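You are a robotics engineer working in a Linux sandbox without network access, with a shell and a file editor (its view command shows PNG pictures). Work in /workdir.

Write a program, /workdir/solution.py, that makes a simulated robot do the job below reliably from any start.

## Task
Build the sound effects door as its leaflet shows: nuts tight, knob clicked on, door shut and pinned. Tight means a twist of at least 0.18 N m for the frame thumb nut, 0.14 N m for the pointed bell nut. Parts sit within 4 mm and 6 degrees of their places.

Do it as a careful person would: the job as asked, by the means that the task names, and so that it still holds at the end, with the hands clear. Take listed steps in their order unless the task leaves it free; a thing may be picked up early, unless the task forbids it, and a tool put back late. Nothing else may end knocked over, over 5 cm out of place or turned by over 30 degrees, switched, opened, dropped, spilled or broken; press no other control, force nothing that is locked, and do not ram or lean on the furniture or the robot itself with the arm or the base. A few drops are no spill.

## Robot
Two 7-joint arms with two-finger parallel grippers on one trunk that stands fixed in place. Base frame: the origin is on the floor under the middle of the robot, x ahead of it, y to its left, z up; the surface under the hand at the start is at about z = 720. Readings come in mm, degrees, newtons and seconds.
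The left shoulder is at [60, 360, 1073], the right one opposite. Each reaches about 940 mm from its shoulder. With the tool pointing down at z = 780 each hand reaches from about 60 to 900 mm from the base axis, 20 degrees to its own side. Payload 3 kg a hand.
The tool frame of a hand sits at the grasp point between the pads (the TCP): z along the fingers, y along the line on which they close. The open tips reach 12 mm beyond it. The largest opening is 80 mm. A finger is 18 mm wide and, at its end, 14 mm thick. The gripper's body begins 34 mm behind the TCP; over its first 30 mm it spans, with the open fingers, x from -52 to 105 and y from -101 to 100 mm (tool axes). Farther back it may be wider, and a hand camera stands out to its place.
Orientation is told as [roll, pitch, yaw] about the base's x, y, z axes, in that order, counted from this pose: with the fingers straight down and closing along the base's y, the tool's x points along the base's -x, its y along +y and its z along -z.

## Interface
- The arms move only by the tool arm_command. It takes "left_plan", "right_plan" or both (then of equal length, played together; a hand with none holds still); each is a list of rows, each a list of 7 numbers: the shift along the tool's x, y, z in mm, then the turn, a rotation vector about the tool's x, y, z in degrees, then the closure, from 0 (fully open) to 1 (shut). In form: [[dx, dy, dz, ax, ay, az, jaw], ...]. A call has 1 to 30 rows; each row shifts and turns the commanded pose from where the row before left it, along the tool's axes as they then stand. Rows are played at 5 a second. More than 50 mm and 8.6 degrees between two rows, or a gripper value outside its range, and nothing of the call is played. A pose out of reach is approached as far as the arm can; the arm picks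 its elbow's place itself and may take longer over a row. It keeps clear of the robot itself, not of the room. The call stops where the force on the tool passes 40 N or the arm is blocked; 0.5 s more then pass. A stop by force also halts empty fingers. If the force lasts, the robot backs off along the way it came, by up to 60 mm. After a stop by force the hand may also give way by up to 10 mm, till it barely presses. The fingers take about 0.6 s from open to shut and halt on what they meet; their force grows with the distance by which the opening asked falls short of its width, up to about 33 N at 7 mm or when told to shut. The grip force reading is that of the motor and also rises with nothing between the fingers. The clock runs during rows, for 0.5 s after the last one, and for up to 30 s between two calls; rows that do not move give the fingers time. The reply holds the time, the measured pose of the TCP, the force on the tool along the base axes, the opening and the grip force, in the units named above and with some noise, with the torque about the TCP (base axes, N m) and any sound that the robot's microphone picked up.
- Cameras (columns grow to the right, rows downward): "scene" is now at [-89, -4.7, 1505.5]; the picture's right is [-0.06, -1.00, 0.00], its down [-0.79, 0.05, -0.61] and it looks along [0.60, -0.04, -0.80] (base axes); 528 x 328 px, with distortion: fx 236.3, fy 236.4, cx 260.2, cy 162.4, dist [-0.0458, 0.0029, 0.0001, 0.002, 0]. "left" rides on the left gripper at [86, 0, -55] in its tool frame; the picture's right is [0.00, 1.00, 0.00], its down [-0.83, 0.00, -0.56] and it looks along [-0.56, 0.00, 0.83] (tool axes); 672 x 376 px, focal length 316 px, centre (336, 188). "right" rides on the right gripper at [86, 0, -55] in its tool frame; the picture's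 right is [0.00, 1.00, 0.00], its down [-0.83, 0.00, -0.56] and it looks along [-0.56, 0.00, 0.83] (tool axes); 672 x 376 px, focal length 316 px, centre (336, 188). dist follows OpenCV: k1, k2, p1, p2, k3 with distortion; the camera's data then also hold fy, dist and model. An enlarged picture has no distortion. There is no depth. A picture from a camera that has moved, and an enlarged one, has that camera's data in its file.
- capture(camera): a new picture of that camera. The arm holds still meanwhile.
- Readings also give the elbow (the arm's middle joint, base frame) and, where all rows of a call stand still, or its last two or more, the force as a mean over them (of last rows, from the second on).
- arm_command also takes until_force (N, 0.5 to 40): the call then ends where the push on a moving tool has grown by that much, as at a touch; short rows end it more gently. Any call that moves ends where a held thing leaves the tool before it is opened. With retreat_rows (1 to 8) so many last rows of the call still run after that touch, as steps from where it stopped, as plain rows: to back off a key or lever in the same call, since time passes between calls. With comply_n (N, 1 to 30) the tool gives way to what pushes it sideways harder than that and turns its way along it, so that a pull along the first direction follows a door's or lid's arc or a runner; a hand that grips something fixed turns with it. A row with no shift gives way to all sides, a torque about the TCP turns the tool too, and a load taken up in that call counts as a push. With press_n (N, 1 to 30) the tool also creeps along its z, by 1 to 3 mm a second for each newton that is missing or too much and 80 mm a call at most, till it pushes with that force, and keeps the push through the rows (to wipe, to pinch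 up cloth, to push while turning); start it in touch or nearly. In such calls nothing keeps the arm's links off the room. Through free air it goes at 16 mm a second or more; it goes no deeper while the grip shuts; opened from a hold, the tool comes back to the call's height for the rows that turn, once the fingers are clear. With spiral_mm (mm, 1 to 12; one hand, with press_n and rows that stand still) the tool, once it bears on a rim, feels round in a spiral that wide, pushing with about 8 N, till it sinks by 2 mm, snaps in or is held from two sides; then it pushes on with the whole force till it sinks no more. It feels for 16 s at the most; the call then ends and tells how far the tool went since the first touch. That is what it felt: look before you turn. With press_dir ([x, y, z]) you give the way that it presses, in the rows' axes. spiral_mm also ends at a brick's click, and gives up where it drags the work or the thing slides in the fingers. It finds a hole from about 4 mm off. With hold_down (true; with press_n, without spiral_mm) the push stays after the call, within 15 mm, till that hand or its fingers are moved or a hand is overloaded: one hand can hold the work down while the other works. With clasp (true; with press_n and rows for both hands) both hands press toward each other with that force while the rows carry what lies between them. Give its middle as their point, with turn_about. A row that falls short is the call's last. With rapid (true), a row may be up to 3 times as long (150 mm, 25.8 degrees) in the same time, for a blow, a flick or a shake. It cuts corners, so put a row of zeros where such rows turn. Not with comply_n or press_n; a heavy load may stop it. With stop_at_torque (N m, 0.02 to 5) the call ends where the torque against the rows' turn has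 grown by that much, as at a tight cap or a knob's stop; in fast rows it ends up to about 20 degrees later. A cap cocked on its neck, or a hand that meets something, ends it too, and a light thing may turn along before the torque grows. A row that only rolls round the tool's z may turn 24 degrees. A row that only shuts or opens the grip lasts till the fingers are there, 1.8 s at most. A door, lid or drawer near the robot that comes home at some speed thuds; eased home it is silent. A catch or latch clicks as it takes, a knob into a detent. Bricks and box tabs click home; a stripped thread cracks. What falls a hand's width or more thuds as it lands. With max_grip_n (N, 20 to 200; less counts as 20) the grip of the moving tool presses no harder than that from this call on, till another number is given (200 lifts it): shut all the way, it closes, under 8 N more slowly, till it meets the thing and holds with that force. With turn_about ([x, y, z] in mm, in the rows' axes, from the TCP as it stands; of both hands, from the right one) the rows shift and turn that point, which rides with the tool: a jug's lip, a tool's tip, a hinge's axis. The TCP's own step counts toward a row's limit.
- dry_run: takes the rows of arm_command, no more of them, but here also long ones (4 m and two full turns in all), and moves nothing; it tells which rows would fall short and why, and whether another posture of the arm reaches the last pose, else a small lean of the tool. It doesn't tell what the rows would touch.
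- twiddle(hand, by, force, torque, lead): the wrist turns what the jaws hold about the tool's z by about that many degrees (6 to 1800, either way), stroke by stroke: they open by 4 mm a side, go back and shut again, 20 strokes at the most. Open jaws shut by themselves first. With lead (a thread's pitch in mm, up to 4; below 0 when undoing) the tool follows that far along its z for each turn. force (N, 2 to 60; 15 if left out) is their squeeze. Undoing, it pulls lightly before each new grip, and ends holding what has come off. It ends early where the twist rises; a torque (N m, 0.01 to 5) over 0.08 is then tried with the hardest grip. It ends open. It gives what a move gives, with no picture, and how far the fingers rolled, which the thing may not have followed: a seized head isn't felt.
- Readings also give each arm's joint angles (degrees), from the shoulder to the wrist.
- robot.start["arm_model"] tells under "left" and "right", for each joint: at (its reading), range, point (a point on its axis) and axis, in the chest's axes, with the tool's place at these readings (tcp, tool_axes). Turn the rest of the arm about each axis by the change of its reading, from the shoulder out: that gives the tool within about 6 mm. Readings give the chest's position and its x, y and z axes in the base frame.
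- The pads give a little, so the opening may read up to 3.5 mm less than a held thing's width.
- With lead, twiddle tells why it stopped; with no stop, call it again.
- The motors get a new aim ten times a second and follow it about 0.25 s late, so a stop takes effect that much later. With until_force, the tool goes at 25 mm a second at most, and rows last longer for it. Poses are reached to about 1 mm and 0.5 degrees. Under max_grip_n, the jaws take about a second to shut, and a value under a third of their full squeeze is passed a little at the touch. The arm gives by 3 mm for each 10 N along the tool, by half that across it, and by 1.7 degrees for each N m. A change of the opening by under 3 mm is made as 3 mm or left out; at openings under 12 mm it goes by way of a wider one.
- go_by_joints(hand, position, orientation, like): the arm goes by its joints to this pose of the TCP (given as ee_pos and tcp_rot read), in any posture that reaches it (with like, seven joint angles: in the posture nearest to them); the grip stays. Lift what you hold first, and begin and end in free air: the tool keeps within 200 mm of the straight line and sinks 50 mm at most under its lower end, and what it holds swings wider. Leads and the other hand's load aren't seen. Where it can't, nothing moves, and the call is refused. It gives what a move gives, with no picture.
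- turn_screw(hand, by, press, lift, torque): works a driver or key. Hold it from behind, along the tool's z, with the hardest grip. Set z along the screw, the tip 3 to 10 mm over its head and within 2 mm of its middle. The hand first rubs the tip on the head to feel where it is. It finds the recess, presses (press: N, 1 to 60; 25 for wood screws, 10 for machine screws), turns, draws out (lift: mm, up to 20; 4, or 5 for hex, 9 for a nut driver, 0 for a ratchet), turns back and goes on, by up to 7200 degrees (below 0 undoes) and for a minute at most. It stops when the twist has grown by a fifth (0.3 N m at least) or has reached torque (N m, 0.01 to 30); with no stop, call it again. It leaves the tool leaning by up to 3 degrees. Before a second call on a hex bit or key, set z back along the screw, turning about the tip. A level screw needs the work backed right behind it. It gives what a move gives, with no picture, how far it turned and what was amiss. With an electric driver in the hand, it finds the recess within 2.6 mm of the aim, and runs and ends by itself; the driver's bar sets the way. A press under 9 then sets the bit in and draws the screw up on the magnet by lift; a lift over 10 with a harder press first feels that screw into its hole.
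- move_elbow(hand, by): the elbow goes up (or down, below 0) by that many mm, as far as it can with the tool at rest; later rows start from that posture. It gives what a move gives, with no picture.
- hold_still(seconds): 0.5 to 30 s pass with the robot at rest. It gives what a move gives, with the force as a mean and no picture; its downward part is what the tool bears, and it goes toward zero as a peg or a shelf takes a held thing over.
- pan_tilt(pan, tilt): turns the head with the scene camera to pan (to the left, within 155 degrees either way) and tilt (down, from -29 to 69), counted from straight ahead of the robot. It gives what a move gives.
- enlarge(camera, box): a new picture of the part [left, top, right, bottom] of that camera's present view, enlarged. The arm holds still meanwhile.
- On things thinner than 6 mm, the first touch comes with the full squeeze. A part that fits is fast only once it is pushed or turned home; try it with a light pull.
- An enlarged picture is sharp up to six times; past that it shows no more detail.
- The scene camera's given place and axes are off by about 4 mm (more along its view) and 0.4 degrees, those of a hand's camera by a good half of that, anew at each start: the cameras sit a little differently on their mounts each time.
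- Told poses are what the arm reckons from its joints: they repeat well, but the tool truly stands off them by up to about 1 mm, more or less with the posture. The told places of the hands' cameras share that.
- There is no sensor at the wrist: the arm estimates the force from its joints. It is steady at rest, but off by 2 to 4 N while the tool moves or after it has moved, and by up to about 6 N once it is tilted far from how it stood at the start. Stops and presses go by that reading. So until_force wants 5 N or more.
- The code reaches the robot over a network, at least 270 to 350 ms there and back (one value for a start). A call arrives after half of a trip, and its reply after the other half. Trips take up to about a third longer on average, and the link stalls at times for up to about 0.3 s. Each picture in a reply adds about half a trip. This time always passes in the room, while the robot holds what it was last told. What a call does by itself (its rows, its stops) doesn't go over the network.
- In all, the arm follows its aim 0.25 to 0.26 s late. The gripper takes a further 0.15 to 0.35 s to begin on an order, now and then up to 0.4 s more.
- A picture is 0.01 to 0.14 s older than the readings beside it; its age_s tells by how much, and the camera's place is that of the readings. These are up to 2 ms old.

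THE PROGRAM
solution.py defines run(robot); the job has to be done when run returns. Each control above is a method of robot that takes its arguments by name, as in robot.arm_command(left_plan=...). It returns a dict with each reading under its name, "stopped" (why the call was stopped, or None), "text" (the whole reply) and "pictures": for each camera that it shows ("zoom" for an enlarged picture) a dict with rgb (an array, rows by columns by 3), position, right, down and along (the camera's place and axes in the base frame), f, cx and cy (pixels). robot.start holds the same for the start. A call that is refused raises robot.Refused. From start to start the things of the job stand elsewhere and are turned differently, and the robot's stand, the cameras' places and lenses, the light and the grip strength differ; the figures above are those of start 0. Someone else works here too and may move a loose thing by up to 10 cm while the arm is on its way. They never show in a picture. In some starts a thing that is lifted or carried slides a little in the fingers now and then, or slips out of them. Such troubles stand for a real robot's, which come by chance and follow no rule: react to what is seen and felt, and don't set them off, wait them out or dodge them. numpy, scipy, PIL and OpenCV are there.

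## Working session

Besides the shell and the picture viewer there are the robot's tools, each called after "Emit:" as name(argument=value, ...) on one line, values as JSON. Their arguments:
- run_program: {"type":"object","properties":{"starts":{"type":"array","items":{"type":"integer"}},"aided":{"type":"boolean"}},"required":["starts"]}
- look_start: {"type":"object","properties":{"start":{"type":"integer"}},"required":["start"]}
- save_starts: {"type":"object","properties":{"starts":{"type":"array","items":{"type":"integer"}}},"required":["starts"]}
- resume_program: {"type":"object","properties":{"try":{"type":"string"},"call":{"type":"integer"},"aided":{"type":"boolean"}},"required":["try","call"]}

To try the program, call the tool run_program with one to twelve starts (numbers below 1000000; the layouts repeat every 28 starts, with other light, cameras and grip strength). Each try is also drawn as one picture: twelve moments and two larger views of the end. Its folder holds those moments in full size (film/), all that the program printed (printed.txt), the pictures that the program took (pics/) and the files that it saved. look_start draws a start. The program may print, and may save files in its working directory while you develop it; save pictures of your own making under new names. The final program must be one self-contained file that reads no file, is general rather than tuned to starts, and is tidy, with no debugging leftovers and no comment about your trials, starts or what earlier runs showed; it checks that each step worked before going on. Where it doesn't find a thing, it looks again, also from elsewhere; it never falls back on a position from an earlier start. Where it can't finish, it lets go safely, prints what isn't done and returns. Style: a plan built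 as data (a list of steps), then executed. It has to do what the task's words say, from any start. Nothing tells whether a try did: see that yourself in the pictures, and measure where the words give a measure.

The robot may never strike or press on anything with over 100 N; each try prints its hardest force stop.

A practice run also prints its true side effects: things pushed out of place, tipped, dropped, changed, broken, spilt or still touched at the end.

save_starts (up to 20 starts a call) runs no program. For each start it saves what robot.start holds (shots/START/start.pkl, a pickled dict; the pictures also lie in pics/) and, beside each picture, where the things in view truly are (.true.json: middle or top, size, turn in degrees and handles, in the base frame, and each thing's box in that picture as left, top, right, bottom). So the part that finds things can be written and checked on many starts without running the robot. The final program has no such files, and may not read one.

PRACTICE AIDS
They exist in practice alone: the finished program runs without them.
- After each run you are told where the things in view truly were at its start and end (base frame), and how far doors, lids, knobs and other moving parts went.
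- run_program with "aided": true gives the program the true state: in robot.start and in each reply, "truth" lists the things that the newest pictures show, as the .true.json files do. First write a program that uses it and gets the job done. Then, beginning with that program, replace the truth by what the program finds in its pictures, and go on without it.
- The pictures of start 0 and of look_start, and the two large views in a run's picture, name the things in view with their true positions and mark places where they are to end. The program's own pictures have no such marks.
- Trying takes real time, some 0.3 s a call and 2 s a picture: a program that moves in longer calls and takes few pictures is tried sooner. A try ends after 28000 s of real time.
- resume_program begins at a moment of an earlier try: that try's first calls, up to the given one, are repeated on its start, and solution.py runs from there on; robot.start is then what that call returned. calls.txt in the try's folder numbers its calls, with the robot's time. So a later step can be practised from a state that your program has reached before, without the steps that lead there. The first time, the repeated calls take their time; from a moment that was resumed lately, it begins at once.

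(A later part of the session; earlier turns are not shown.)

```bash
cd /workdir && cat src/60_arm.py src/70_cell.py
```

```text
# ---------------------------------------------------------------- moving an arm

OPEN_AIR = 300.0    # how high over the table a hand is clear of everything


class Trouble(Exception):
    """A step did not go as it should."""


def told_angles(tool):
    """A tool's roll, pitch and yaw as the robot counts them."""
    yaw = azimuth(-tool[:, 0])
    rest = turn(Z, -yaw) @ tool @ TOOL_DOWN
    return [float(angle) for angle in (azimuth((rest[1, 1], -rest[1, 2])), azimuth((rest[0, 0], -rest[2, 0])), yaw)]


class Arm(Kinematics):
    """One arm with its gripper and its camera."""

    def __init__(self, cell, side):
        super().__init__(side, cell.robot.start)
        self.cell, self.side = cell, side
        self.jaw, self.lens, self.vias = 0.0, LENS, []
        self.load, self.grip, self.in_hand = None, None, None
        parking = shift(330, 520 if side == "left" else -520, 1100) @ TOOL_DOWN
        postures, strains = self.postures(parking[None])
        self.parked = postures[0, np.argmin(strains[0])]

    def reading(self, name):
        return np.array(self.cell.readings[f"{self.side}_{name}"], float)

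    @property
    def pose(self):
        angles = Rotation.from_euler("xyz", self.reading("tcp_rot"), degrees=True)
        return frame(angles.as_matrix(), self.reading("ee_pos")) @ TOOL_DOWN

    @property
    def joints(self):
        return self.from_reading(self.reading("joint angles"))

    @property
    def opening(self):
        return float(self.reading("grip_width"))

    @property
    def other(self):
        return next(arm for arm in self.cell.arms if arm is not self)

    def solids(self, joints, loaded=True):
        """The solids of the arm, its hand and its load, each with its poses for many postures."""
        tools = self.tool(np.atleast_2d(joints))
        load = carry(tools @ self.in_hand, self.load.shape.solids) if self.load and loaded else []
        return hand_solids(tools, self.opening) + load + self.link_solids(joints)

    def berth(self, joints=None):
        """The arm's solids as the other arm must reckon with them: the robot keeps its links well apart."""
        joints = self.joints if joints is None else joints
        links = [(poses, half + BERTH, is_round) for poses, half, is_round in self.link_solids(joints)]
        return self.solids(joints) + links

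    def play(self, poses, **options):
        """Leads the tool through the poses, one a row, and returns the last reply."""
        steps = [twist(inv(a) @ b) for a, b in zip([self.pose] + list(poses), poses)]
        rows = [[*map(float, step), self.jaw] for step in steps]
        for first in range(0, len(rows), 30):
            reply = self.cell.call("arm_command", **{f"{self.side}_plan": rows[first:first + 30]}, **options)
            if reply["stopped"]:
                break
        return reply

    def line(self, goal, stride=20.0, rest=0, **options):
        """Moves the tool straight to the goal, by about stride mm a row."""
        start = self.pose
        step = twist(inv(start) @ goal)
        rows = int(np.ceil(max(np.linalg.norm(step[:3]) / stride, np.linalg.norm(step[3:]) / 5, 1)))
        poses = [start @ from_twist(step * (i + 1) / rows) for i in range(rows)]
        return self.play(poses + [goal] * rest, **options)

    def expect_free(self, reply):
        if reply["stopped"]:
            raise Trouble(f"the {self.side} arm was stopped: {reply['stopped']}")

    def glide(self, goal, stride=15.0, **options):
        """Moves straight through free air."""
        self.expect_free(self.line(goal, stride, **options))

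    def set_opening(self, opening, **options):
        jaw = float(np.clip(1 - opening / 80, 0, 1))
        if jaw != self.jaw or abs(opening - self.opening) > 3:
            self.jaw = jaw
            self.play([self.pose] * 2, **options)

    def way_out(self, joints, room, margin):
        """The nearest posture with enough room that a straight move reaches without coming closer to anything."""
        tool, here = self.tool(joints), room.clearance(self.solids(joints), margin)[0]
        directions = [Z, -tool[:3, 2], *(unit(heading(side) + rise * Z) for rise in (2, 0.5) for side in range(0, 360, 45))]
        directions, postures = np.array(directions), np.tile(joints, (len(directions), 1))
        best, most = joints, here
        for length in range(12, 260, 12):
            if most >= margin or not len(directions):
                break
            goals = np.array([shift(length * direction) @ tool for direction in directions])
            postures, reached = self.solve(goals, postures, 6)
            clear = np.where(reached, room.clearance(self.solids(postures), margin), -np.inf)
            if clear.max() > most:
                best, most = postures[clear.argmax()], clear.max()
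            directions, postures = directions[clear > here - 1.5], postures[clear > here - 1.5]
        return best, most

    def passes(self, a, b, room, margin):
        way = np.linspace(a, b, int(np.abs(b - a).max() / 2) + 2)
        return all(room.clearance(self.solids(way[part]), margin).min() >= margin
                   for part in (slice(len(way) // 10, None, 5), slice(None)))

    def detour(self, start, end, room, margin):
        """The shortest clear chain of postures from start to end; a load should stay over the table."""
        between = start + np.clip(CHANCE.uniform(-0.6, 1.6, (90, 1)), 0, 1) * (end - start)
        tools = self.tool(between)
        tools[:, :3, 3] += CHANCE.uniform((-260, -140, -60), (40, 140, 280), (90, 3))
        vias, reached = self.solve(tools, between, 20, 0.2)
        vias = np.vstack([vias[reached & (self.strain(vias) < MOST_STRAIN)], self.parked, *self.vias[-12:]])
        nodes = np.vstack([start, end, vias[room.clearance(self.solids(vias), 50) >= margin + 3]])
        points, clear = self.tool(nodes)[:, :3, 3], set()
        places, tolls = np.c_[nodes, points / 4], 8 + 50 * (bool(self.load) and self.cell.table.margin(points) < 50)
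        lengths = np.linalg.norm(places[:, None] - places, axis=2) + np.reshape(tolls, (-1, 1)) + tolls
        for _ in range(250):
            nexts = dijkstra(lengths, indices=1, return_predecessors=True)[1]
            path = [0]
            while path[-1] not in (1, -9999):
                path.append(nexts[path[-1]])
            if path[-1] != 1:
                break
            for leg in sorted(set(zip(path, path[1:])) - clear):
                if not self.passes(*nodes[list(leg)], room, margin):
                    lengths[leg] = lengths[leg[::-1]] = np.inf
                    break
                clear.add(leg)
            else:
                self.vias += list(nodes[path[1:-1]])
                return list(nodes[path])
        return None

    def route(self, source, goal, room, tightness=(0.85, 0.7, 0.55, 0.45)):
        """Postures that lead from one to another without touching anything, or None."""
        (start, first), (end, last) = (self.way_out(joints, room, 36) for joints in (source, goal))
        for margin in np.multiply(tightness, min(first, last)):
            way = [start, end] if self.passes(start, end, room, margin) else self.detour(start, end, room, margin)
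            if way:
                return np.array([source, *way, goal])
        return None

    def travel(self, goal):
        """Takes the arm to a posture through free air."""
        room = self.cell.room(self.other.berth())
        if max(gap(self.pose, self.tool(goal))) > 2:
            legs = [self.route(self.joints, goal, room)]
            if legs[0] is None:
                legs = [self.route(self.joints, self.parked, room), self.route(self.parked, goal, room)]
            if any(leg is None for leg in legs):
                raise Trouble(f"the {self.side} arm finds no clear way")
            self.follow(np.vstack(legs))
        if np.abs(goal - self.joints).max() > 25:
            self.swing_elbow(goal, room)

    def follow(self, way):
        """Leads the tool as it goes with a chain of postures, easing in and out."""
        fine = np.vstack([np.linspace(a, b, 60) for a, b in zip(way, way[1:])])
        tools = self.tool(fine)
        steps = np.array([gap(a, b) for a, b in zip(tools, tools[1:])])
        cost = np.max([steps[:, 0] / 28, steps[:, 1] / 5.5, np.abs(np.diff(fine, axis=0)).max(axis=1) / 7], axis=0)
        along = np.r_[0, np.cumsum(cost)]
        share = np.linspace(0, 1, int(along[-1] * 1.05) + 3)[1:]
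        marks = along[-1] * (share - 0.4 * np.sin(2 * np.pi * share) / (2 * np.pi))
        postures = np.array([np.interp(marks, along, joint) for joint in fine.T]).T
        self.expect_free(self.play(list(self.tool(postures))))

    def swing_elbow(self, goal, room):
        """Changes from the posture that the robot has chosen to the planned one, as far as that is safe.

        The tool sways meanwhile, so below the open air this is done by small steps.
        """
        pose, chain = self.tool(goal), [self.joints]
        if height_over_table(self.solids(goal))[0] > OPEN_AIR:
            chain.append(goal)
        else:
            for left in range(int(np.abs(goal - chain[0]).max() / 22) + 1, 0, -1):
                chain += list(self.solve(pose[None], [chain[-1] + (goal - chain[-1]) / left], 20)[0])
            if not all(np.abs(b - a).max() < 45 and self.passes(a, b, room, 5) for a, b in zip(chain, chain[1:])):
                return
        for posture in chain[1:]:
            try:
                reply = self.cell.call("go_by_joints", hand=self.side, position=pose[:3, 3].tolist(),
                                       orientation=told_angles(pose), like=self.to_reading(posture).tolist())
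            except Trouble:
                return
            self.expect_free(reply)

    def waiting(self):
        """The posture in which the arm keeps out of the way; a load stays over the table."""
        if not self.load:
            return self.parked
        tools = np.array([shift(x, np.sign(self.shoulder[1]) * y, 1120) @ TOOL_DOWN
                          for y in (480, 380, 280) for x in (400, 500, 600)])
        postures, strains = self.postures(tools[[np.argmax(self.cell.table.margin(tools[:, :3, 3]) > 70)]])
        return postures[0, np.argmin(strains[0])]

    def park(self):
        posture = self.waiting()
        if gap(self.pose, self.tool(posture))[0] > 20:
            self.travel(posture)

    def capture(self):
        data = self.cell.call("capture", camera=self.side)["pictures"][self.side]
        self.cell.readings[f"{self.side}_tcp_rot"] = told_angles(told_pose(data) @ inv(LENS))
        eye = (self.pose @ self.lens)[:3, 3]
        blockers = [solid for solid in self.cell.robot_solids() if distance_to(apply(inv(solid[0]), eye), *solid[1:]) > 20]
        return Picture(data, self.side, self.pose, self.lens, blockers)

    def rate(self, room, paths, openings):
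        """Postures for short straight paths of tool poses, and their costs (infinite if one won't do)."""
        count, length = paths.shape[:2]
        postures, costs = np.zeros((count, length, 7)), np.full(count, np.inf)
        hands = hand_solids(paths.reshape(-1, 4, 4), np.repeat(np.broadcast_to(openings, count), length))
        left = np.flatnonzero(height_over_table(hands).reshape(count, length).min(axis=1) > 1.2)
        if len(left):
            joints, strains = self.postures(paths[left, 0])
            postures[left, 0], costs[left] = joints[range(len(left)), strains.argmin(axis=1)], strains.min(axis=1)
        for k in range(1, length):
            left = np.flatnonzero(costs < MOST_STRAIN)
            if len(left):
                postures[left, k], reached = self.solve(paths[left, k], postures[left, k - 1], 18, 0.2)
                costs[left] = np.where(reached, np.maximum(costs[left], self.strain(postures[left, k])), np.inf)
        costs[costs >= MOST_STRAIN] = np.inf
        for k in range(length):
            left = np.flatnonzero(np.isfinite(costs))
            if len(left):
                hand = room.clearance([(poses[left * length + k], *rest) for poses, *rest in hands], 25, False)
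                links = room.clearance(self.link_solids(postures[left, k]), 60)
                costs[left] += np.where(hand > 1.5, (np.maximum(12 - hand, 0) / 12) ** 3 + (25 - hand) / 200, np.inf)
                costs[left] += np.where(links > 10, ((60 - links) / 40) ** 2 / 2 + np.maximum(20 - links, 0) / 8, np.inf)
        return postures, costs


# ---------------------------------------------------------------- the robot and its table

PADS = shift(0, 0, PAD_MIDDLE)
SLIDE_IN_HAND = (0.7, 0.3, 0.7, 0.7, 1.5, 0.7)
LOOSE_ON_TABLE = (6, 6, 0.7, 0.1, 0.1, 5)
FREE = (5, 5, 5, 5, 5, 5)
NEAR, WIDE, WIDEST = (1.5, 1.2, 0.8, 0.8), (5, 2.5, 1.2, 0.8), (12, 8, 5, 2.5, 1.2, 0.8)
SLIDES = (2, -2, 4, -4, 6.5, -6.5, 9, -9, 13, -13, 20, -20)
STANCE_ERROR = (1.2, 1.2, 1.2, 0.12, 0.12, 0.12)
NEARLY_SHUT = 2


class Cell:
    """The robot, the things on its table and what is known of where they are."""

    def __init__(self, robot):
        self.robot, self.readings = robot, dict(robot.start)
        self.arms = [Arm(self, side) for side in ("left", "right")]
        self.table, self.scene_lens, self.pan = None, np.eye(4), robot.start["head pan, tilt"][0]
        self.done, self.ajar = [], NEARLY_SHUT
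        self.things = {kind: Thing(kind, kind) for kind in SHAPES if kind != "thumb nut"}
        self.things.update({name: Thing(name, "thumb nut") for name in ("first nut", "second nut")})

    def __getitem__(self, name):
        return self.things[name]

    def call(self, control, **arguments):
        try:
            reply = getattr(self.robot, control)(**arguments)
        except self.robot.Refused as refusal:
            raise Trouble(f"{control} was refused: {refusal}") from None
        self.readings.update(reply)
        reply["stopped"] = reply.get("stopped") or next((key for key in reply if "out of reach" in key), None)
        for arm in self.arms:
            if arm.load:
                self.move(arm.load, arm.pose @ arm.in_hand)
        return reply

    def nudge(self, moves, rows=1):
        """Shifts the aims of both hands at once."""
        plans = {f"{arm.side}_plan": [[*(move @ arm.pose[:3, :3] / rows).tolist(), 0, 0, 0, arm.jaw]] * rows
                 for arm, move in moves.items()}
        return self.call("arm_command", **plans)

    def known(self):
        return [thing for thing in self.things.values() if thing.pose is not None]

    def built(self):
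        return [self["plinth"]] + [thing for thing in self.things.values() if thing.fitted_by]

    def companions(self, thing):
        """A thing, and what goes with it where someone moves it."""
        return {"plinth": self.built(), "door": [thing, self["door rest"]]}.get(thing.kind, [thing])

    def move(self, thing, pose):
        """Takes a thing to be at a pose, with all that is fitted to it."""
        for other in self.built()[1:]:
            if other.fitted_by.host == thing.name:
                self.move(other, pose @ inv(thing.pose) @ other.pose)
        thing.pose = pose

    def loose(self):
        return [thing for thing in self.known() if not thing.fitted_by and not self.holder(thing)]

    def holder(self, thing):
        return next((arm for arm in self.arms if arm.load is thing), None)

    def room(self, solids=(), without=()):
        """The things that no hand holds, and further solids that are given with many poses."""
        points = [thing.points() for thing in self.known() if not self.holder(thing) and thing not in without]
        points += [self.table.clutter] if self.table else []
        return Room(np.vstack(points + [skin(every(solids), 16.0), [[0, 0, 0]]]))

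    def robot_solids(self):
        return [solid for arm in self.arms for solid in single(arm.solids(arm.joints, loaded=False))]

    def zoom(self, camera, size, middle, half):
        """The data of an enlargement, whose box is kept within a picture of that size."""
        middle = np.clip(middle, half + 0.01, size - half - 0.01)
        return self.call("enlarge", camera=camera, box=np.r_[middle - half, middle + half].tolist())["pictures"]["zoom"]

    def enlarge(self, picture, point, across):
        """An enlarged picture that is about so many mm high round a point, if the point is in view."""
        local = apply(inv(picture.eye), point)
        if local[2] < 20 or not picture.shows(picture.pixels(local)):
            return []
        half = picture.size / 2 / np.clip(picture.size[1] * local[2] / (picture.f * across), 1.5, 6)
        data = self.zoom(picture.camera, picture.size, picture.pixels(local) + 0.5, half)
        return [Picture(data, picture.camera, picture.stance, picture.lens, picture.blockers)]

    def park(self):
        for arm in sorted(self.arms, key=lambda arm: -abs(arm.pose[1, 3])):
            arm.park()

    def overview(self, aside=0):
        """One sharp picture of all the table within reach, pieced together from enlargements of the scene."""
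        self.park()
        self.call("pan_tilt", pan=self.pan + aside, tilt=48)
        scene, tiles = self.robot.start["pictures"]["scene"], []
        size = np.array(scene["rgb"].shape[1::-1])
        half = size / 2 * scene["f"] / OVERVIEW_FOCUS
        for sight in map(np.array, itertools.product((0, -0.49, 0.49), (-0.12, 0.17, -0.41))):
            middle = sight * (1 + scene["dist"][0] * (sight @ sight)) * scene["f"] + (scene["cx"], scene["cy"])
            tiles.append(self.zoom("scene", size, middle, half))
        return Picture(stitched(tiles), "scene", told_pose(tiles[0]), self.scene_lens, self.robot_solids())

    def pivot(self, thing):
        """The unknown pose of a fitted part's pivot on its host; after its step it is expected right on its seat."""
        step, to_host = thing.fitted_by, inv(self[thing.fitted_by.host].pose)
        pose, seat = (to_host @ whole @ shift(step.pivot) for whole in (thing.pose, step.seat(self)))
        if step not in self.done:
            return Unknown(pose, step.play)
        spin = azimuth((inv(seat) @ pose)[:2, 0])
        spin = spin if thing.kind in ROUND + ("door",) else 180 * round(spin / 180)
        return Unknown(seat @ turn(Z, spin), np.multiply(step.play, (1, 1, 0.25, 1, 1, 1)), pose)

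    def chain(self, thing, chains, camera, doubt=1.0, slid=0):
        """The links of a thing's pose, with the freedoms that it has where it is."""
        if thing not in chains:
            arm, step = self.holder(thing), thing.fitted_by
            if arm:
                slide = np.multiply(SLIDE_IN_HAND, (doubt, 1, doubt, 1, doubt, 1))
                slide += 0 if camera == arm.side else STANCE_ERROR
                chains[thing] = [arm.pose, Unknown(PADS @ turn(Y, slid), slide), inv(PADS) @ arm.in_hand]
            elif step:
                chains[thing] = self.chain(self[step.host], chains, camera) + [self.pivot(thing), inv(shift(step.pivot))]
            elif thing.rest is None:
                chains[thing] = [Unknown(thing.pose @ shift(thing.centre), FREE), shift(-thing.centre)]
            else:
                chains[thing] = [Unknown(thing.spot(), LOOSE_ON_TABLE), thing.rest]
        return chains[thing]

    def attempt(self, pictures, things, reaches, slid=0):
        """One fit of things to pictures: the things' chains and the shares of their edges that were found."""
        camera, chains, errors = pictures[0].camera, {}, {id(pictures[0].stance): np.eye(4)}
        views = [(picture, [picture.stance, errors.setdefault(id(picture.stance), Unknown(np.eye(4), STANCE_ERROR)),
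                            picture.lens], picture.blockers, []) for picture in pictures]
        items = [(thing.shape, self.chain(thing, chains, camera, reaches[0] / 1.5, slid)) for thing in things]
        others = [solid for thing in self.known() if thing not in things for solid in thing.solids()]
        return chains, np.array(fit(views, items, others, reaches))

    def merit(self, chains, shares):
        """How well a fit explains its pictures; a slide in a hand has to earn its keep."""
        slides = [np.abs(twist(inv(PADS) @ chain[1].pose)).sum() for thing, chain in chains.items() if self.holder(thing)]
        return shares.sum() - min(0.02 * sum(slides), 0.2)

    def measure(self, pictures, things, needed=None, least=0.5):
        """Fits things to pictures, in the terms of the first picture's stance.

        Returns the needed things that agree too little with the pictures; if there are any, nothing changes.
        """
        chains, shares = self.attempt(pictures, things, NEAR)
        wider = [(WIDE, 0, 0.97, shares.size), (WIDEST, 0, 0.6, shares.size)]
        wider += [(WIDE, slid, 0.8, 1) for slid in SLIDES if self.holder(things[0])]
        for reaches, slid, enough, count in wider:
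            if shares[:count].min() < enough:
                other = self.attempt(pictures, things, reaches, slid)
                if self.merit(*other) > self.merit(chains, shares) + 0.02:
                    chains, shares = other
        unseen = [thing for thing, share in zip(things, shares) if share < least and thing in (needed or things)]
        if not unseen:
            moved = list(things) + (self.built() if self["plinth"] in chains else [])
            for thing, chain in [(thing, self.chain(thing, chains, pictures[0].camera)) for thing in moved]:
                thing.pose = chain_pose(chain)
                if self.holder(thing):
                    self.holder(thing).in_hand = chain_pose(chain[1:])
        return unseen
```

```bash
cd /workdir && cat src/75_choice.py
```

```text
# ---------------------------------------------------------------- choosing hands, grips and viewpoints

STAND_OFF, LIFT, HOVER, SWEEP = 75.0, 55.0, 9.0, 80.0
HAND_OVER_COST, FAIR_VIEW, GOOD_ENOUGH = 1.0, 2.4, 3.0


@dataclass(eq=False)
class Stand:
    """An arm with a grip at a part, whose axes are counted anew by a symmetry."""
    arm: Arm
    grip: Grip
    symmetry: np.ndarray = None
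    postures: np.ndarray = None
    cost: float = 0.0
    backing: np.ndarray = None      # the other arm's postures if it has to take the push


@dataclass
class Way:
    """The stands in which a part is held in turn, and the meetings at which it changes hands."""
    stands: list
    meetings: list
    cost: float


def stands(cell, part, grips, path, backings=None):
    """For each arm and grip the best stand on a path of tool poses, a function of the tool's pose in the part."""
    helpers = {arm: backings(arm.other) if backings else [(None, 0)] for arm in cell.arms}
    found = []
    for offset in (0, 10, 20) if part.kind in ROUND else (0,):
        cases = list(itertools.product(grips, part.symmetries @ turn(Z, offset)))
        paths = np.array([path(symmetry @ grip.tool) for grip, symmetry in cases])
        for arm, backing, extra in [(arm, *helper) for arm in cell.arms for helper in helpers[arm]]:
            helper = arm.other.berth(backing) if backings else arm.other.solids(arm.other.parked, loaded=False)
            postures, costs = arm.rate(cell.room(helper, without=[part]), paths, [grip.opening for grip, _ in cases])
            found += [Stand(arm, *cases[i], postures[i], costs[i] + cases[i][0].cost / 2 + extra, backing)
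                      for i in np.flatnonzero(np.isfinite(costs))]
        if cheapest(found) < 1:
            break
    return list({(stand.arm, stand.grip): stand for stand in sorted(found, key=lambda stand: -stand.cost)}.values())


def cheapest(found):
    return min((stand.cost for stand in found), default=np.inf)


def picks(cell, part, pose, grips=None):
    return stands(cell, part, grips or grips_for(part.kind),
                  lambda tool: [pose @ tool @ shift(0, 0, -STAND_OFF), pose @ tool, shift(0, 0, LIFT) @ pose @ tool])


def placings(cell, step):
    part, seat = cell[step.part], step.seat(cell)
    lead_in, home = seat @ shift(0, 0, step.depth + HOVER) @ shift(step.lead_in), seat @ shift(0, 0, step.drop)
    grips = [grip for grip in grips_for(part.kind) if grip.fits and grip.tilt < step.tilt + 1 and abs(grip.tool[2, 1]) < 0.5]
    backings = functools.partial(fingertip_backings, cell, seat @ shift(0, 0, -step.backed)) if step.backed else None
    return stands(cell, part, grips, lambda tool: [lead_in @ tool, home @ tool, home @ tool @ shift(0, 0, -STAND_OFF)],
                  backings)


def fingertip_backings(cell, point, arm):
    """A few pairs of postures, standing off and close, in which shut fingertips take a push along a pose's -z."""
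    tips, push = shut_fingers(), -point[:3, 2]
    paths, costs = [], []
    for aside, down, roll in itertools.product(range(-60, 61, 12), range(0, 61, 12), range(0, 360, 20)):
        along = -apply(turn(Z, aside), push) * np.cos(np.radians(down)) - Z * np.sin(np.radians(down))
        turned = align(Z, along) @ turn(Z, roll)
        depths = apply(turned, tips) @ push
        nearest = apply(turned, tips[depths < depths.min() + 0.5].mean(axis=0))
        if angle_between(along, -push) < 62 and abs(turned[2, 1]) < 0.6:
            paths.append([shift(point[:3, 3] + away * push - nearest) @ turned for away in (40, 10)])
            costs.append(angle_between(along, -push) / 150)
    postures, rated = arm.rate(cell.room(), np.array(paths), 0)
    return [(postures[i], rated[i] + costs[i]) for i in np.argsort(rated + costs)[:7:3] if np.isfinite(rated[i])]


def swings(cell, ajar):
    """The stands in which a hand can take the door by its top and swing it shut from this angle."""
    door, arc = cell["door"], [door_seat(cell, angle) for angle in np.linspace(ajar, NEARLY_SHUT, 4)]
    if cell.room(without=cell.built()).clearance(carry(np.array(arc), door.shape.solids), 5).min() < 5:
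        return []
    with supposing(cell):
        cell["knob"].pose = None
        return stands(cell, door, HOLDS["door"], lambda tool: [arc[0] @ tool @ shift(0, 0, -STAND_OFF)]
                      + [pose @ tool for pose in arc] + [arc[-1] @ tool @ shift(0, 0, -STAND_OFF)])


def meeting(cell, part, giver, taker):
    """Postures in which one stand can hand a part to another, or None."""
    spin = partners(part.kind, giver.grip)[taker.grip]
    tools = {giver.arm: giver.grip.tool, taker.arm: spin @ taker.grip.tool}
    middle = np.mean([tool[:3, 3] for tool in tools.values()], axis=0)
    turns = Rotation.random(1500, random_state=0).as_matrix()
    inward = {arm: unit([0.4, -np.sign(arm.shoulder[1]), -0.8]) for arm in tools}
    awkward = sum(angle_between(turns @ tool[:3, 2], inward[arm]) ** 2 for arm, tool in tools.items())
    turned = np.array([frame(rotation) @ shift(-middle) for rotation in turns[np.argsort(awkward)[:40]]])
    room = cell.room(without=[part])
    places = np.array([(x, y, z) for z in (890, 970, 1070) for x in (430, 520) for y in (0, 130, -130)])
    for place in places[np.argsort(cell.table.margin(places) < 70, kind="stable")]:
        poses = shift(place) @ turned
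        poses = poses[room.clearance(carry(poses, part.shape.solids), 40) >= 40]
        if not len(poses):
            continue
        rated = [arm.rate(room, np.stack([poses @ tool @ shift(0, 0, -STAND_OFF), poses @ tool], axis=1), 60)
                 for arm, tool in tools.items()]
        costs = rated[0][1] + rated[1][1]
        for i in np.argsort(costs)[:4]:
            if costs[i] < 1.5 and arms_apart(giver.arm, rated[0][0][i], rated[1][0][i]):
                return rated[0][0][i], rated[1][0][i], spin
    return None


def arms_apart(arm, postures, others):
    """Whether each arm's links keep well clear of the whole other arm."""
    return all(Room(skin(every(a.solids(own, loaded=False)), 25.0)).clearance(a.other.link_solids(theirs), 40).min() >= 40
               for a, own, theirs in ((arm, postures, others), (arm.other, others, postures)))


def best_way(cell, part, starts, ends):
    """The cheapest way from one of the starts to one of the ends, with up to two changes of hands."""
    ways = [Way([start, end], [], start.cost + end.cost) for start in starts for end in ends
            if start.arm is end.arm and start.grip is end.grip]
    best = min(ways, key=lambda way: way.cost, default=Way([], [], np.inf))
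    chains = []
    for start, end in itertools.product(starts, ends):
        cost = start.cost + end.cost + HAND_OVER_COST
        if cost < best.cost and start.arm is not end.arm and end.grip in partners(part.kind, start.grip):
            chains.append(Way([start, end], [], cost))
        if cost + HAND_OVER_COST < best.cost and start.arm is end.arm:
            between = [grip for grip in partners(part.kind, start.grip) if grip in partners(part.kind, end.grip)]
            chains += [Way([start, Stand(start.arm.other, grip), end], [], cost + HAND_OVER_COST + grip.cost)
                       for grip in between if end.grip in partners(part.kind, grip)]
    for way in sorted(chains, key=lambda way: way.cost)[:5]:
        way.meetings = [meeting(cell, part, *pair) for pair in zip(way.stands, way.stands[1:])]
        if all(way.meetings):
            return way
    return best


def first_stands(cell, part):
    arm = cell.holder(part)
    return [Stand(arm, arm.grip)] if arm else picks(cell, part, part.pose)


def way_to_fit(cell, step):
    part = cell[step.part]
    return best_way(cell, part, first_stands(cell, part), placings(cell, step))


@contextlib.contextmanager
def supposing(cell):
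    """Whatever is supposed of the things meanwhile is forgotten afterwards."""
    kept = [(thing, thing.pose, thing.rest, thing.fitted_by) for thing in cell.things.values()]
    try:
        yield
    finally:
        for thing, *state in kept:
            thing.pose, thing.rest, thing.fitted_by = state


@contextlib.contextmanager
def foreseeing(cell, step):
    """The table as it will be when this step's turn has come."""
    with supposing(cell):
        for earlier in PLAN[len(cell.done):PLAN.index(step)]:
            cell.move(cell[earlier.part], earlier.seat(cell))
            cell[earlier.part].fitted_by = earlier
        yield


def choose_ajar(cell):
    """Sets how far the door is to stand open while two hands squeeze the knob on."""
    costs = {}
    for cell.ajar in (NEARLY_SHUT, 30, 55, 80, 105):
        costs[cell.ajar] = 0
        for step in [step for step in PLAN if step.part in ("door", "knob")][:2 if cell.ajar == NEARLY_SHUT else 3]:
            with foreseeing(cell, step):
                found = placings(cell, step) if step.drive else swings(cell, cell.ajar)
            costs[cell.ajar] += cheapest(found)
        if costs[cell.ajar] < GOOD_ENOUGH:
            break
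    cell.ajar = min(costs, key=costs.get)


def free_spots(cell, part, rest):
    """Spots of the bare table on which a part could rest so, the roomiest and handiest first."""
    yaws = [0] if part.kind in ROUND and abs(rest[2, 2]) > 0.9 else range(0, 360, 30)
    spots = np.array([on_table(x, y, yaw) for x in range(340, 760, 25) for y in range(-500, 501, 25) for yaw in yaws])
    points = apply_each(spots @ rest, part.skin[::max(1, len(part.skin) // 40)])
    others = np.vstack([thing.points()[::3] for thing in cell.known() if thing is not part] + [cell.table.clutter])
    room = cKDTree(others[:, :2]).query(points[..., :2], distance_upper_bound=70)[0].min(axis=1)
    to_plinth = np.linalg.norm(spots[:, :2, 3] - cell["plinth"].pose[:2, 3], axis=1)
    costs = (np.maximum(70 - room, 0) / 30 + np.maximum(230 - to_plinth, 0) / 60
             + np.hypot(spots[:, 0, 3] - 480, spots[:, 1, 3] / 2) / 150)
    margins = cell.table.margin(points).min(axis=1)
    costs += np.maximum(110 - margins, 0) / 50 + np.random.default_rng(0).uniform(0, 0.6, len(costs))
    usable = np.flatnonzero((room > 22) & (margins > 40))
    return spots[usable[np.argsort(costs[usable])]]


def better_spots(cell, part):
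    """Spots and rests for a part: lying as usual, or else as it has fallen."""
    usual = RESTS[part.kind][0]
    yield from ((spot, usual) for spot in free_spots(cell, part, usual)[:24])
    for rest in RESTS[part.kind][1:]:
        if abs(rest[2, 2] - part.rest[2, 2]) < 0.2:
            yield from ((spot, rest) for spot in free_spots(cell, part, rest)[:8])


def way_to_better_spot(cell, step, cost_as_it_lies=np.inf):
    """A way to a spot from which the part can be fitted better when its turn has come, that spot and the rest on it."""
    part = cell[step.part]
    starts = first_stands(cell, part)
    with foreseeing(cell, step):
        ends = placings(cell, step)
    best, least = None, 2 * cost_as_it_lies
    for spot, rest in better_spots(cell, part):
        if least <= cheapest(starts) + 2 * cheapest(ends) + 1.5:
            break
        with foreseeing(cell, step):
            later = best_way(cell, part, picks(cell, part, spot @ rest), ends).cost
        if 2 * later < least:
            way = best_way(cell, part, starts, picks(cell, part, spot @ rest))
            if way.cost + 2 * later < least:
                best, least = (way, spot, rest), way.cost + 2 * later
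    return best


def sweep_paths(cell, part, room, outward):
    """Paths of shut fingertips that come down behind a part and push it over free ground, with their costs."""
    points, middle = part.points(), part.middle()
    low, high = points[:, 2].min(), points[:, 2].max() + 4
    leans = itertools.product((5, 25, 40, 55), (0, 25, -25, 50, -50), (0, 90, 180, 270))
    turns = [turn(Z, outward + aside) @ turn(Y, -tilt) @ TOOL_DOWN @ turn(Z, roll) for tilt, aside, roll in leans]
    tools = np.array([shift(*middle[:2], low + 4 - apply(turned, shut_fingers())[:, 2].min()) @ turned for turned in turns])
    tools = tools[TABLE_Z + height_over_table(carry(tools, PALM_SOLIDS)) > min(high, low + 12)]
    hand = skin(single(hand_solids(np.eye(4)[None], 0)), 4.0)
    for push in (heading(side) for side in CHANCE.uniform(0, 30) + np.arange(0, 360, 30)):
        slides = np.array([shift(length * push + 3 * Z) @ part.pose for length in np.linspace(0, SWEEP, 8)[1:]])
        goal, moves = middle + SWEEP * push, (LIFT * Z, 0 * Z, SWEEP * push, (SWEEP - 8) * push + LIFT * Z)
        if room.clearance(carry(slides, part.shape.solids), 3, False).min() < 2 or cell.table.margin(goal) < 60:
            continue
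        cost = np.hypot(goal[0] - 480, goal[1] / 2) / 40 - min(room.tree.query(goal)[0], 120) / 30
        for tool, touching in zip(tools, apply_each(tools, hand)):
            touching, across = touching[touching[:, 2] < high], np.cross(Z, push)
            ahead = points[np.abs((points - middle) @ across) < np.abs((touching - middle) @ across).max() + 5]
            behind = shift(((ahead @ push).min() - (touching @ push).max() - 6) * push) @ tool
            yield [shift(move) @ behind for move in moves], cost + np.linalg.norm(behind[:2, 3] - middle[:2]) / 50


def best_sweep(cell, part):
    """The arm that can best push a part to where it may be gripped, and its postures; or None."""
    cases = []
    for arm in cell.arms:
        room = cell.room(arm.other.berth(arm.other.parked), without=[part])
        found = list(sweep_paths(cell, part, room, azimuth(part.middle() - arm.shoulder)))
        if found:
            postures, rated = arm.rate(room, np.array([path for path, _ in found]), 0)
            rated += [cost for _, cost in found]
            cases += [(-rated[i], arm, postures[i]) for i in np.flatnonzero(np.isfinite(rated))]
    return best_first(cases)[0][1:] if cases else None


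def aim(target, side, elevation, distance):
    """The pose of a camera that looks at a target from a side."""
    along = -heading(side) * np.cos(np.radians(elevation)) - Z * np.sin(np.radians(elevation))
    right = heading(side + 90)
    return frame(np.array([right, np.cross(along, right), along]).T, target - distance * along)


def viewpoint(cell, arm, eyes, costs, keep_off):
    """The best posture that the arm can get to for one of the camera poses, turned any way about its view; its cost."""
    order = np.argsort(costs)
    order = order[np.isfinite(np.take(costs, order))]
    room, rolls = cell.room(keep_off), [turn(Z, roll) @ inv(LENS) for roll in range(0, 360, 45)]
    best, least, blocked = None, np.inf, 0
    for first in range(0, len(order), 12):
        if costs[order[first]] + 0.4 > least or blocked > 6:
            break
        batch = np.repeat(order[first:first + 12], len(rolls))
        tools = np.array([eyes[i] @ rolls[k % len(rolls)] for k, i in enumerate(batch)])
        roomy = np.flatnonzero(room.clearance(hand_solids(tools, 80), 35) >= 35)
        if len(roomy):
            postures, rated = arm.rate(room, tools[roomy, None], 80)
            rated += np.take(costs, batch[roomy]) + np.abs(postures[:, 0] - arm.joints).max(axis=1) / 400
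            for i in np.argsort(rated)[:3]:
                if rated[i] < least:
                    if arm.route(arm.parked, postures[i, 0], room, [0.8]) is None:
                        blocked += 1
                    else:
                        best, least = postures[i, 0], rated[i]
    return best, least


def watch_posts(cell, step, stand):
    """Postures in which the other hand sees a hovering part meet its place, so that two sides are seen in all; their cost."""
    worker, part, groups = stand.arm, cell[step.part], []
    with supposing(cell):
        hovering = part.pose = step.seat(cell) @ shift(0, 0, step.depth + HOVER) @ stand.symmetry
        for mark in apply(hovering, step.marks):
            for points in (part.points(), np.vstack([thing.points() for thing in cell.built()])):
                distances = np.linalg.norm(points - mark, axis=1)
                groups.append(CHANCE.choice(points[distances < distances.min() + 25], 80))
        solids = [solid for thing in cell.known() for solid in thing.solids()]
    tool, points = hovering @ stand.grip.tool, np.vstack(groups)
    solids += single(hand_solids(tool[None], stand.grip.width) + worker.link_solids(stand.postures[1]))
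    keep_off = worker.berth(stand.postures) + carry(worker.tool(stand.postures[:2]) @ inv(stand.grip.tool), part.shape.solids)
    middle = points.mean(axis=0)

    def shown(eye):
        local = apply(inv(eye), points)
        seen = np.all(np.abs(local[:, :2]) < HAND_VIEW * local[:, 2:], axis=1) & ~hidden(points, eye[:3, 3], solids, -0.8)
        return seen.reshape(len(groups), -1).mean(axis=1).min()

    eyes = [aim(middle, side, elevation, distance) for side in CHANCE.uniform(0, 20) + np.arange(0, 360, 20)
            for elevation in (12, 25, 40, 55) for distance in (230, 320)]
    costs = np.array([4 * max(0.45 - share, 0) if share > 0.08 else np.inf for share in map(shown, eyes)])
    costs += [np.linalg.norm(eye[:3, 3] - middle) / 300 for eye in eyes]
    sights, postures, total = [tool @ LENS] if shown(tool @ LENS) > 0.15 else [], [], []
    while len(sights) < 2:
        alike = [sum(2 * (unit(middle - sight[:3, 3]) @ eye[:3, 2]) ** 4 for sight in sights) for eye in eyes]
        posture, cost = viewpoint(cell, worker.other, eyes, costs + alike, keep_off)
        if posture is None:
            return [], np.inf
        postures.append(posture)
        total.append(cost)
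        sights.append(worker.other.tool(posture) @ LENS)
    return postures, max(total)


def watched_way(cell, step):
    """The best way to fit a part for which the other hand can watch, and that hand's postures."""
    part = cell[step.part]
    starts, ends, best, least = first_stands(cell, part), placings(cell, step), (None, None), np.inf
    for _ in range(5):
        way = best_way(cell, part, starts, ends)
        if way.cost + FAIR_VIEW >= least:
            break
        end = way.stands[-1]
        posts, cost = watch_posts(cell, step, end)
        if way.cost + cost < least:
            best, least = (way, posts), way.cost + cost
        ends.remove(end)
        for other in ends:
            other.cost += np.clip(cost - FAIR_VIEW, 0, 2) / 2 * (other.arm is end.arm)
    return best
```

```bash
cd /workdir && cat src/77_survey.py
```

```text
# ---------------------------------------------------------------- finding the kit

LARGE = ("plinth", "door", "hinge post", "latch post", "lintel")
SMALL = ("first nut", "second nut", "bell nut", "pin", "knob", "dome")
FAINT, LIKELY, CONFIRMED, SURE = 0.3, 0.5, 0.62, 0.8
LEAN = 8
SCENE_ERROR, MOUNT_ERROR = (4, 4, 5, 0.4, 0.4, 0.4), (3, 3, 5, 0.3, 0.3, 0.3)


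def sightings(cell, search, thing, rests, middle, radius, lean=0):
    others = [other for other in cell.known() if other not in cell.companions(thing) and not cell.holder(other)]
    return search.find(thing, rests, middle, radius, others, cell.table, lean)


def relocate(cell, thing, pose, rest):
    cell.move(thing, pose)
    thing.rest = rest
    if rest is None:
        thing.rest_as_it_is()
    elif thing.kind == "door" and np.allclose(rest, LAID_OUT["door"]):
        cell["door rest"].pose = thing.spot()


def hand_view(cell, point, distance, elevation, unlike=()):
    """A picture of a point by the nearest empty hand that can see it, from another side than some others; or None."""
    sides = itertools.product(range(0, 360, 30), (elevation, elevation - 15, elevation - 30))
    eyes = [aim(point, side, lowered, distance) for side, lowered in sides]
    solids = [solid for thing in cell.known() for solid in thing.solids()]
    sights = [(point + 35 * unit(eye[:3, 3] - point))[None] for eye in eyes]
    costs = [1 + eye[2, 2] + 3 * hidden(sight, eye[:3, 3], solids)[0] + CHANCE.uniform(0, 0.2)
             + sum(3 * (eye[:3, 2] @ picture.eye[:3, 2]) ** 4 for picture in unlike) for eye, sight in zip(eyes, sights)]
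    for arm in sorted(cell.arms, key=lambda arm: np.linalg.norm(arm.shoulder - point)):
        posture, _ = viewpoint(cell, arm, eyes, costs, arm.other.berth(arm.other.waiting()))
        if posture is not None and not arm.load:
            arm.other.park()
            arm.set_opening(80)
            arm.travel(posture)
            return arm.capture()
    return None


def views(cell, near):
    """Pictures in which to search, each with a circle: first round a place, then farther and from elsewhere."""
    overview = cell.overview()
    yield overview, near, 220
    yield hand_view(cell, near, 400, 85), near, 300
    yield overview, near, 800
    for aside in (40, -40):
        yield cell.overview(aside), 700 * heading(cell.pan + aside), 500
    places = ground(near, 620, 280)
    for place in sorted(places[cell.table.margin(places) > 0], key=lambda place: np.linalg.norm(place - near)):
        yield hand_view(cell, place, 420, 70), place, 300


def confirm(cell, thing, pose):
    """The score, pose and rest from a close look at a thing that seems to be about there, as it is laid out."""
    middle = apply(pose, thing.centre)
    with supposing(cell):
        relocate(cell, thing, pose, LAID_OUT[thing.kind])
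        picture = hand_view(cell, middle, 190 + thing.size / 2, 65)
    if picture is None:
        return NOT_FOUND
    return sightings(cell, Search(picture), thing, [LAID_OUT[thing.kind]], middle, 25 + thing.size / 5)[0]


def fallen_rests(thing):
    """The ways in which a part may lie on the table or on the plinth, or stand in its holder."""
    raised = [shift(0, 0, PLINTH_HEIGHT) @ rest for rest in RESTS[thing.kind]]
    return RESTS[thing.kind] + raised + ([LAID_OUT["door"]] if thing.kind == "door" else [])


def weigh(cell, thing, pose, rest, pictures, searches):
    """The score, pose and rest that a guess comes to in several pictures; with no rest it is free in all ways."""
    others = [other for other in cell.known() if not (rest is LAID_OUT["door"] and other.kind == "door rest")]
    solids = [solid for other in others for solid in other.solids()]
    with supposing(cell):
        thing.pose, thing.rest = pose if rest is not None else climb(thing, pose, searches, solids), rest
        chains, (share,) = cell.attempt(pictures, [thing], WIDE if rest is not None else (2.5, 1.2, 0.8))
    pose = chain_pose(chains[thing])
    paint = np.mean([search.paint_scores(thing, pose[None], solids) for search in searches])
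    if overlaps(thing, pose, [other for other in others if other.firm], 3) or apply(pose, thing.skin)[:, 2].min() < TABLE_Z - 3:
        return 0.0, pose, rest
    return share * min(1.0, 0.25 + paint) * (1 if rest is not None else 0.92), pose, rest


def examine(cell, thing, pose):
    """The score, pose and rest from two close looks at a thing that seems to be about there, however it lies."""
    pictures, searches, guesses = [], [], []
    for _ in range(2):
        with supposing(cell):
            thing.pose, middle = pose, apply(pose, thing.centre)
            picture = hand_view(cell, middle, 190 + thing.size / 2, 65, [search.picture for search in searches])
        if picture is None:
            break
        searches.append(Search(picture))
        found = sightings(cell, searches[-1], thing, fallen_rests(thing), middle, 45 + thing.size / 5, LEAN)
        guesses += [case for case in distinct(found, thing) if case[0] > FAINT][:8]
        if not guesses:
            return NOT_FOUND
        pose = best_first(guesses)[0][1]
        pictures += [picture] + (cell.enlarge(picture, apply(pose, thing.centre), 80) if thing.kind in ROUND else [])
    cases = [NOT_FOUND] + [weigh(cell, thing, pose, rest, pictures, searches) for _, pose, rest in guesses]
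    if best_first(cases)[0][0] < SURE:
        cases += [weigh(cell, thing, pose, None, pictures, searches) for _, pose, _ in guesses]
    return best_first(cases)[0]


def distinct(sighted, thing):
    """The sightings that are not much like a better one."""
    kept = []
    for case in sighted[:-1]:
        points = apply(case[1], [thing.centre, thing.centre + 30 * Z])
        if not any(rest is case[2] and np.abs(apply(pose, [thing.centre, thing.centre + 30 * Z]) - points).max() < 6
                   for _, pose, rest in kept):
            kept.append(case)
    return kept


def locate(cell, thing, near, fallen):
    """Finds a thing that is not where it was thought to be, beginning near a place.

    The longer nothing better is found, the weaker a sighting will do.
    """
    rests, lean, least, check = (fallen_rests(thing), LEAN, FAINT, examine) if fallen else (
        [LAID_OUT[thing.kind]], 0, LIKELY, confirm)
    tried, best = [np.full(3, np.inf)], NOT_FOUND
    for count, (picture, middle, radius) in enumerate(views(cell, near * (1, 1, 0) + TABLE_Z * Z)):
        found = sightings(cell, Search(picture), thing, rests, middle, radius, lean) if picture else []
        enough, most = max(0.76 - 0.03 * count, LIKELY + 0.05), len(tried) + 2
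        for pose in (pose for score, pose, _ in found if score > least):
            if best[0] < enough and len(tried) < most and np.linalg.norm(tried - apply(pose, thing.centre), axis=1).min() > 30:
                tried.append(apply(pose, thing.centre))
                best = best_first([best, check(cell, thing, pose)])[0]
        if best[0] >= enough:
            relocate(cell, thing, *best[1:])
            return cell.table.clear_round(thing.points())
    raise Trouble(f"the {thing.name} is not found")


def follow_moves(cell, search):
    """Follows the loose things that the head now sees in another place than before."""
    for thing in cell.loose():
        if thing.name in LARGE[1:] + SMALL + ("pin block",):
            found = sightings(cell, search, thing, [thing.rest], thing.middle(), 130)
            unmoved = [score for score, pose, _ in found[:-1] if np.linalg.norm(apply(pose, thing.centre) - thing.middle()) < 8]
            if found[0][0] > max(unmoved + [CONFIRMED]) + 0.12:
                relocate(cell, thing, *found[0][1:])


def mount_from_fingers(pictures):
    """The share of the open fingers' edges that the best fit finds, and how the camera sits according to it."""
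    guesses, cases = itertools.product(range(-6, 7, 2), range(-6, 7, 2), range(-12, 13, 3)), []
    for guess in sorted(guesses, key=lambda guess: np.linalg.norm(np.divide(guess, MOUNT_ERROR[:3]))):
        mount = Unknown(np.eye(4), MOUNT_ERROR, shift(guess))
        views = [(picture, [LENS, mount], [], []) for picture in pictures]
        cases.append((fit(views, [(open_fingers(), [np.eye(4)])], reaches=(2.5, 1.2, 0.7))[0], mount))
        if cases[-1][0] > 0.96:
            break
    return best_first(cases)[0]


def calibrate(cell, arm):
    """Finds how a hand's camera sits on its mount, from the hand's fingers and two views of the plinth."""
    plinth, pictures = cell["plinth"], []
    arm.other.park()
    arm.set_opening(80)
    for _ in range(2):
        eyes = [aim(plinth.pose[:3, 3], side, 60, 260) for side in range(0, 360, 30)]
        costs = [sum(8 * max(eye[:2, 2] @ earlier.eye[:2, 2], 0) for earlier in pictures) + CHANCE.uniform(0, 0.5)
                 for eye in eyes]
        posture, _ = viewpoint(cell, arm, eyes, costs, arm.other.berth())
        if posture is None:
            raise Trouble(f"the {arm.side} hand cannot see the plinth")
        arm.travel(posture)
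        pictures.append(arm.capture())
    fingers = [closer for side in (46, -46) for closer in cell.enlarge(pictures[-1], apply(arm.pose, (0, side, 3)), 30)]
    finger_share, mount = mount_from_fingers(fingers)
    item = plinth.shape, cell.chain(plinth, {}, arm.side)
    stances = [[picture.stance, Unknown(np.eye(4), np.divide(STANCE_ERROR, 2)), LENS] for picture in pictures]
    plinth_share, = fit([(picture, stance + [mount.pose], picture.blockers, []) for picture, stance in zip(pictures, stances)],
                        [item], reaches=(8, 4, 2))
    if finger_share < SURE or plinth_share < CONFIRMED:
        raise Trouble(f"the {arm.side} camera's view does not agree with its place")
    fit([(picture, stance + [mount], picture.blockers, [item]) for picture, stance in zip(pictures, stances)]
        + [(picture, [LENS, mount], [], [(open_fingers(), [np.eye(4)])]) for picture in fingers], [], reaches=(2, 1.2, 0.7))
    arm.lens, plinth.pose = LENS @ mount.pose, chain_pose(item[1])


def trim_scene_camera(cell, picture, plinth_spread):
    """Finds how the scene camera sits on its mount, and measures the things on the table anew."""
    things, error = cell.loose(), Unknown(np.eye(4), SCENE_ERROR, picture.lens)
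    spreads = [plinth_spread if thing is cell["plinth"] else 12 for thing in things]
    chains = [[Unknown(thing.spot(), (spread, spread, 0.3, 0.1, 0.1, spread / 4)), thing.rest]
              for thing, spread in zip(things, spreads)]
    items = [(thing.shape, chain) for thing, chain in zip(things, chains)]
    fit([(picture, [picture.stance, error], picture.blockers, [])], items, reaches=(8, 4, 2, 1.2))
    for thing, chain in zip(things, chains):
        thing.pose = chain_pose(chain)
    cell.scene_lens = picture.lens = error.pose
    picture.eye = picture.stance @ picture.lens


def survey(cell):
    """Finds everything that the head sees, and returns the parts that a hand should look at."""
    search = Search(cell.overview())
    cell.table, doubtful = Table(search), []
    for thing in cell.known():
        thing.lose()
    for name in LARGE + ("leaflet", "pin block") + SMALL:
        thing, plinth = cell[name], cell["plinth"].pose
        middle = search.middle if plinth is None else plinth[:3, 3]
        score, thing.pose, _ = sightings(cell, search, thing, [thing.rest], middle, 480)[0]
        if name in SMALL or name in LARGE and score < SURE:
            doubtful.append(thing)
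        if score < LIKELY - 0.05:
            thing.pose = None
        elif name in LARGE:
            trim_scene_camera(cell, search.picture, 12)
        if name == "lintel" and cell["door"].pose is not None:
            cell["door rest"].pose = cell["door"].spot()
    return doubtful


def make_sure_of(cell, thing):
    """Looks closely at a thing that the head has seen, and searches for it if it is not there."""
    score, thing.pose, _ = NOT_FOUND if thing.pose is None else confirm(cell, thing, thing.pose)
    if score < CONFIRMED:
        thing.pose = None
        locate(cell, thing, 600 * heading(cell.pan), fallen=False)
    relocate(cell, thing, thing.pose, thing.rest)


def align_scene_camera(cell):
    """Makes the head see the plinth where the hands have measured it."""
    picture, plinth = cell.overview(), cell["plinth"]
    score, seen, _ = sightings(cell, Search(picture), plinth, [plinth.rest], plinth.middle(), 40)[0]
    if score < LIKELY:
        raise Trouble("the head does not see the plinth where the hands did")
    amend = shift((plinth.middle() - apply(seen, plinth.centre)) * (1, 1, 0))
    for thing in cell.loose():
        if thing is not plinth:
            thing.pose = amend @ thing.pose
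    picture.lens = inv(picture.stance) @ amend @ picture.eye
    trim_scene_camera(cell, picture, 0.5)


def find_kit(cell):
    """Finds all parts, and how the three cameras sit."""
    doubtful, plinth = survey(cell), cell["plinth"]
    make_sure_of(cell, plinth)
    for arm in sorted(cell.arms, key=lambda arm: np.linalg.norm(arm.pose[:3, 3] - plinth.pose[:3, 3])):
        calibrate(cell, arm)
    align_scene_camera(cell)
    for thing in doubtful:
        if thing is not plinth:
            make_sure_of(cell, thing)
    search = Search(cell.overview())
    follow_moves(cell, search)
    cell.table.note_clutter(search, [solid for thing in cell.known() for solid in thing.solids()])
```

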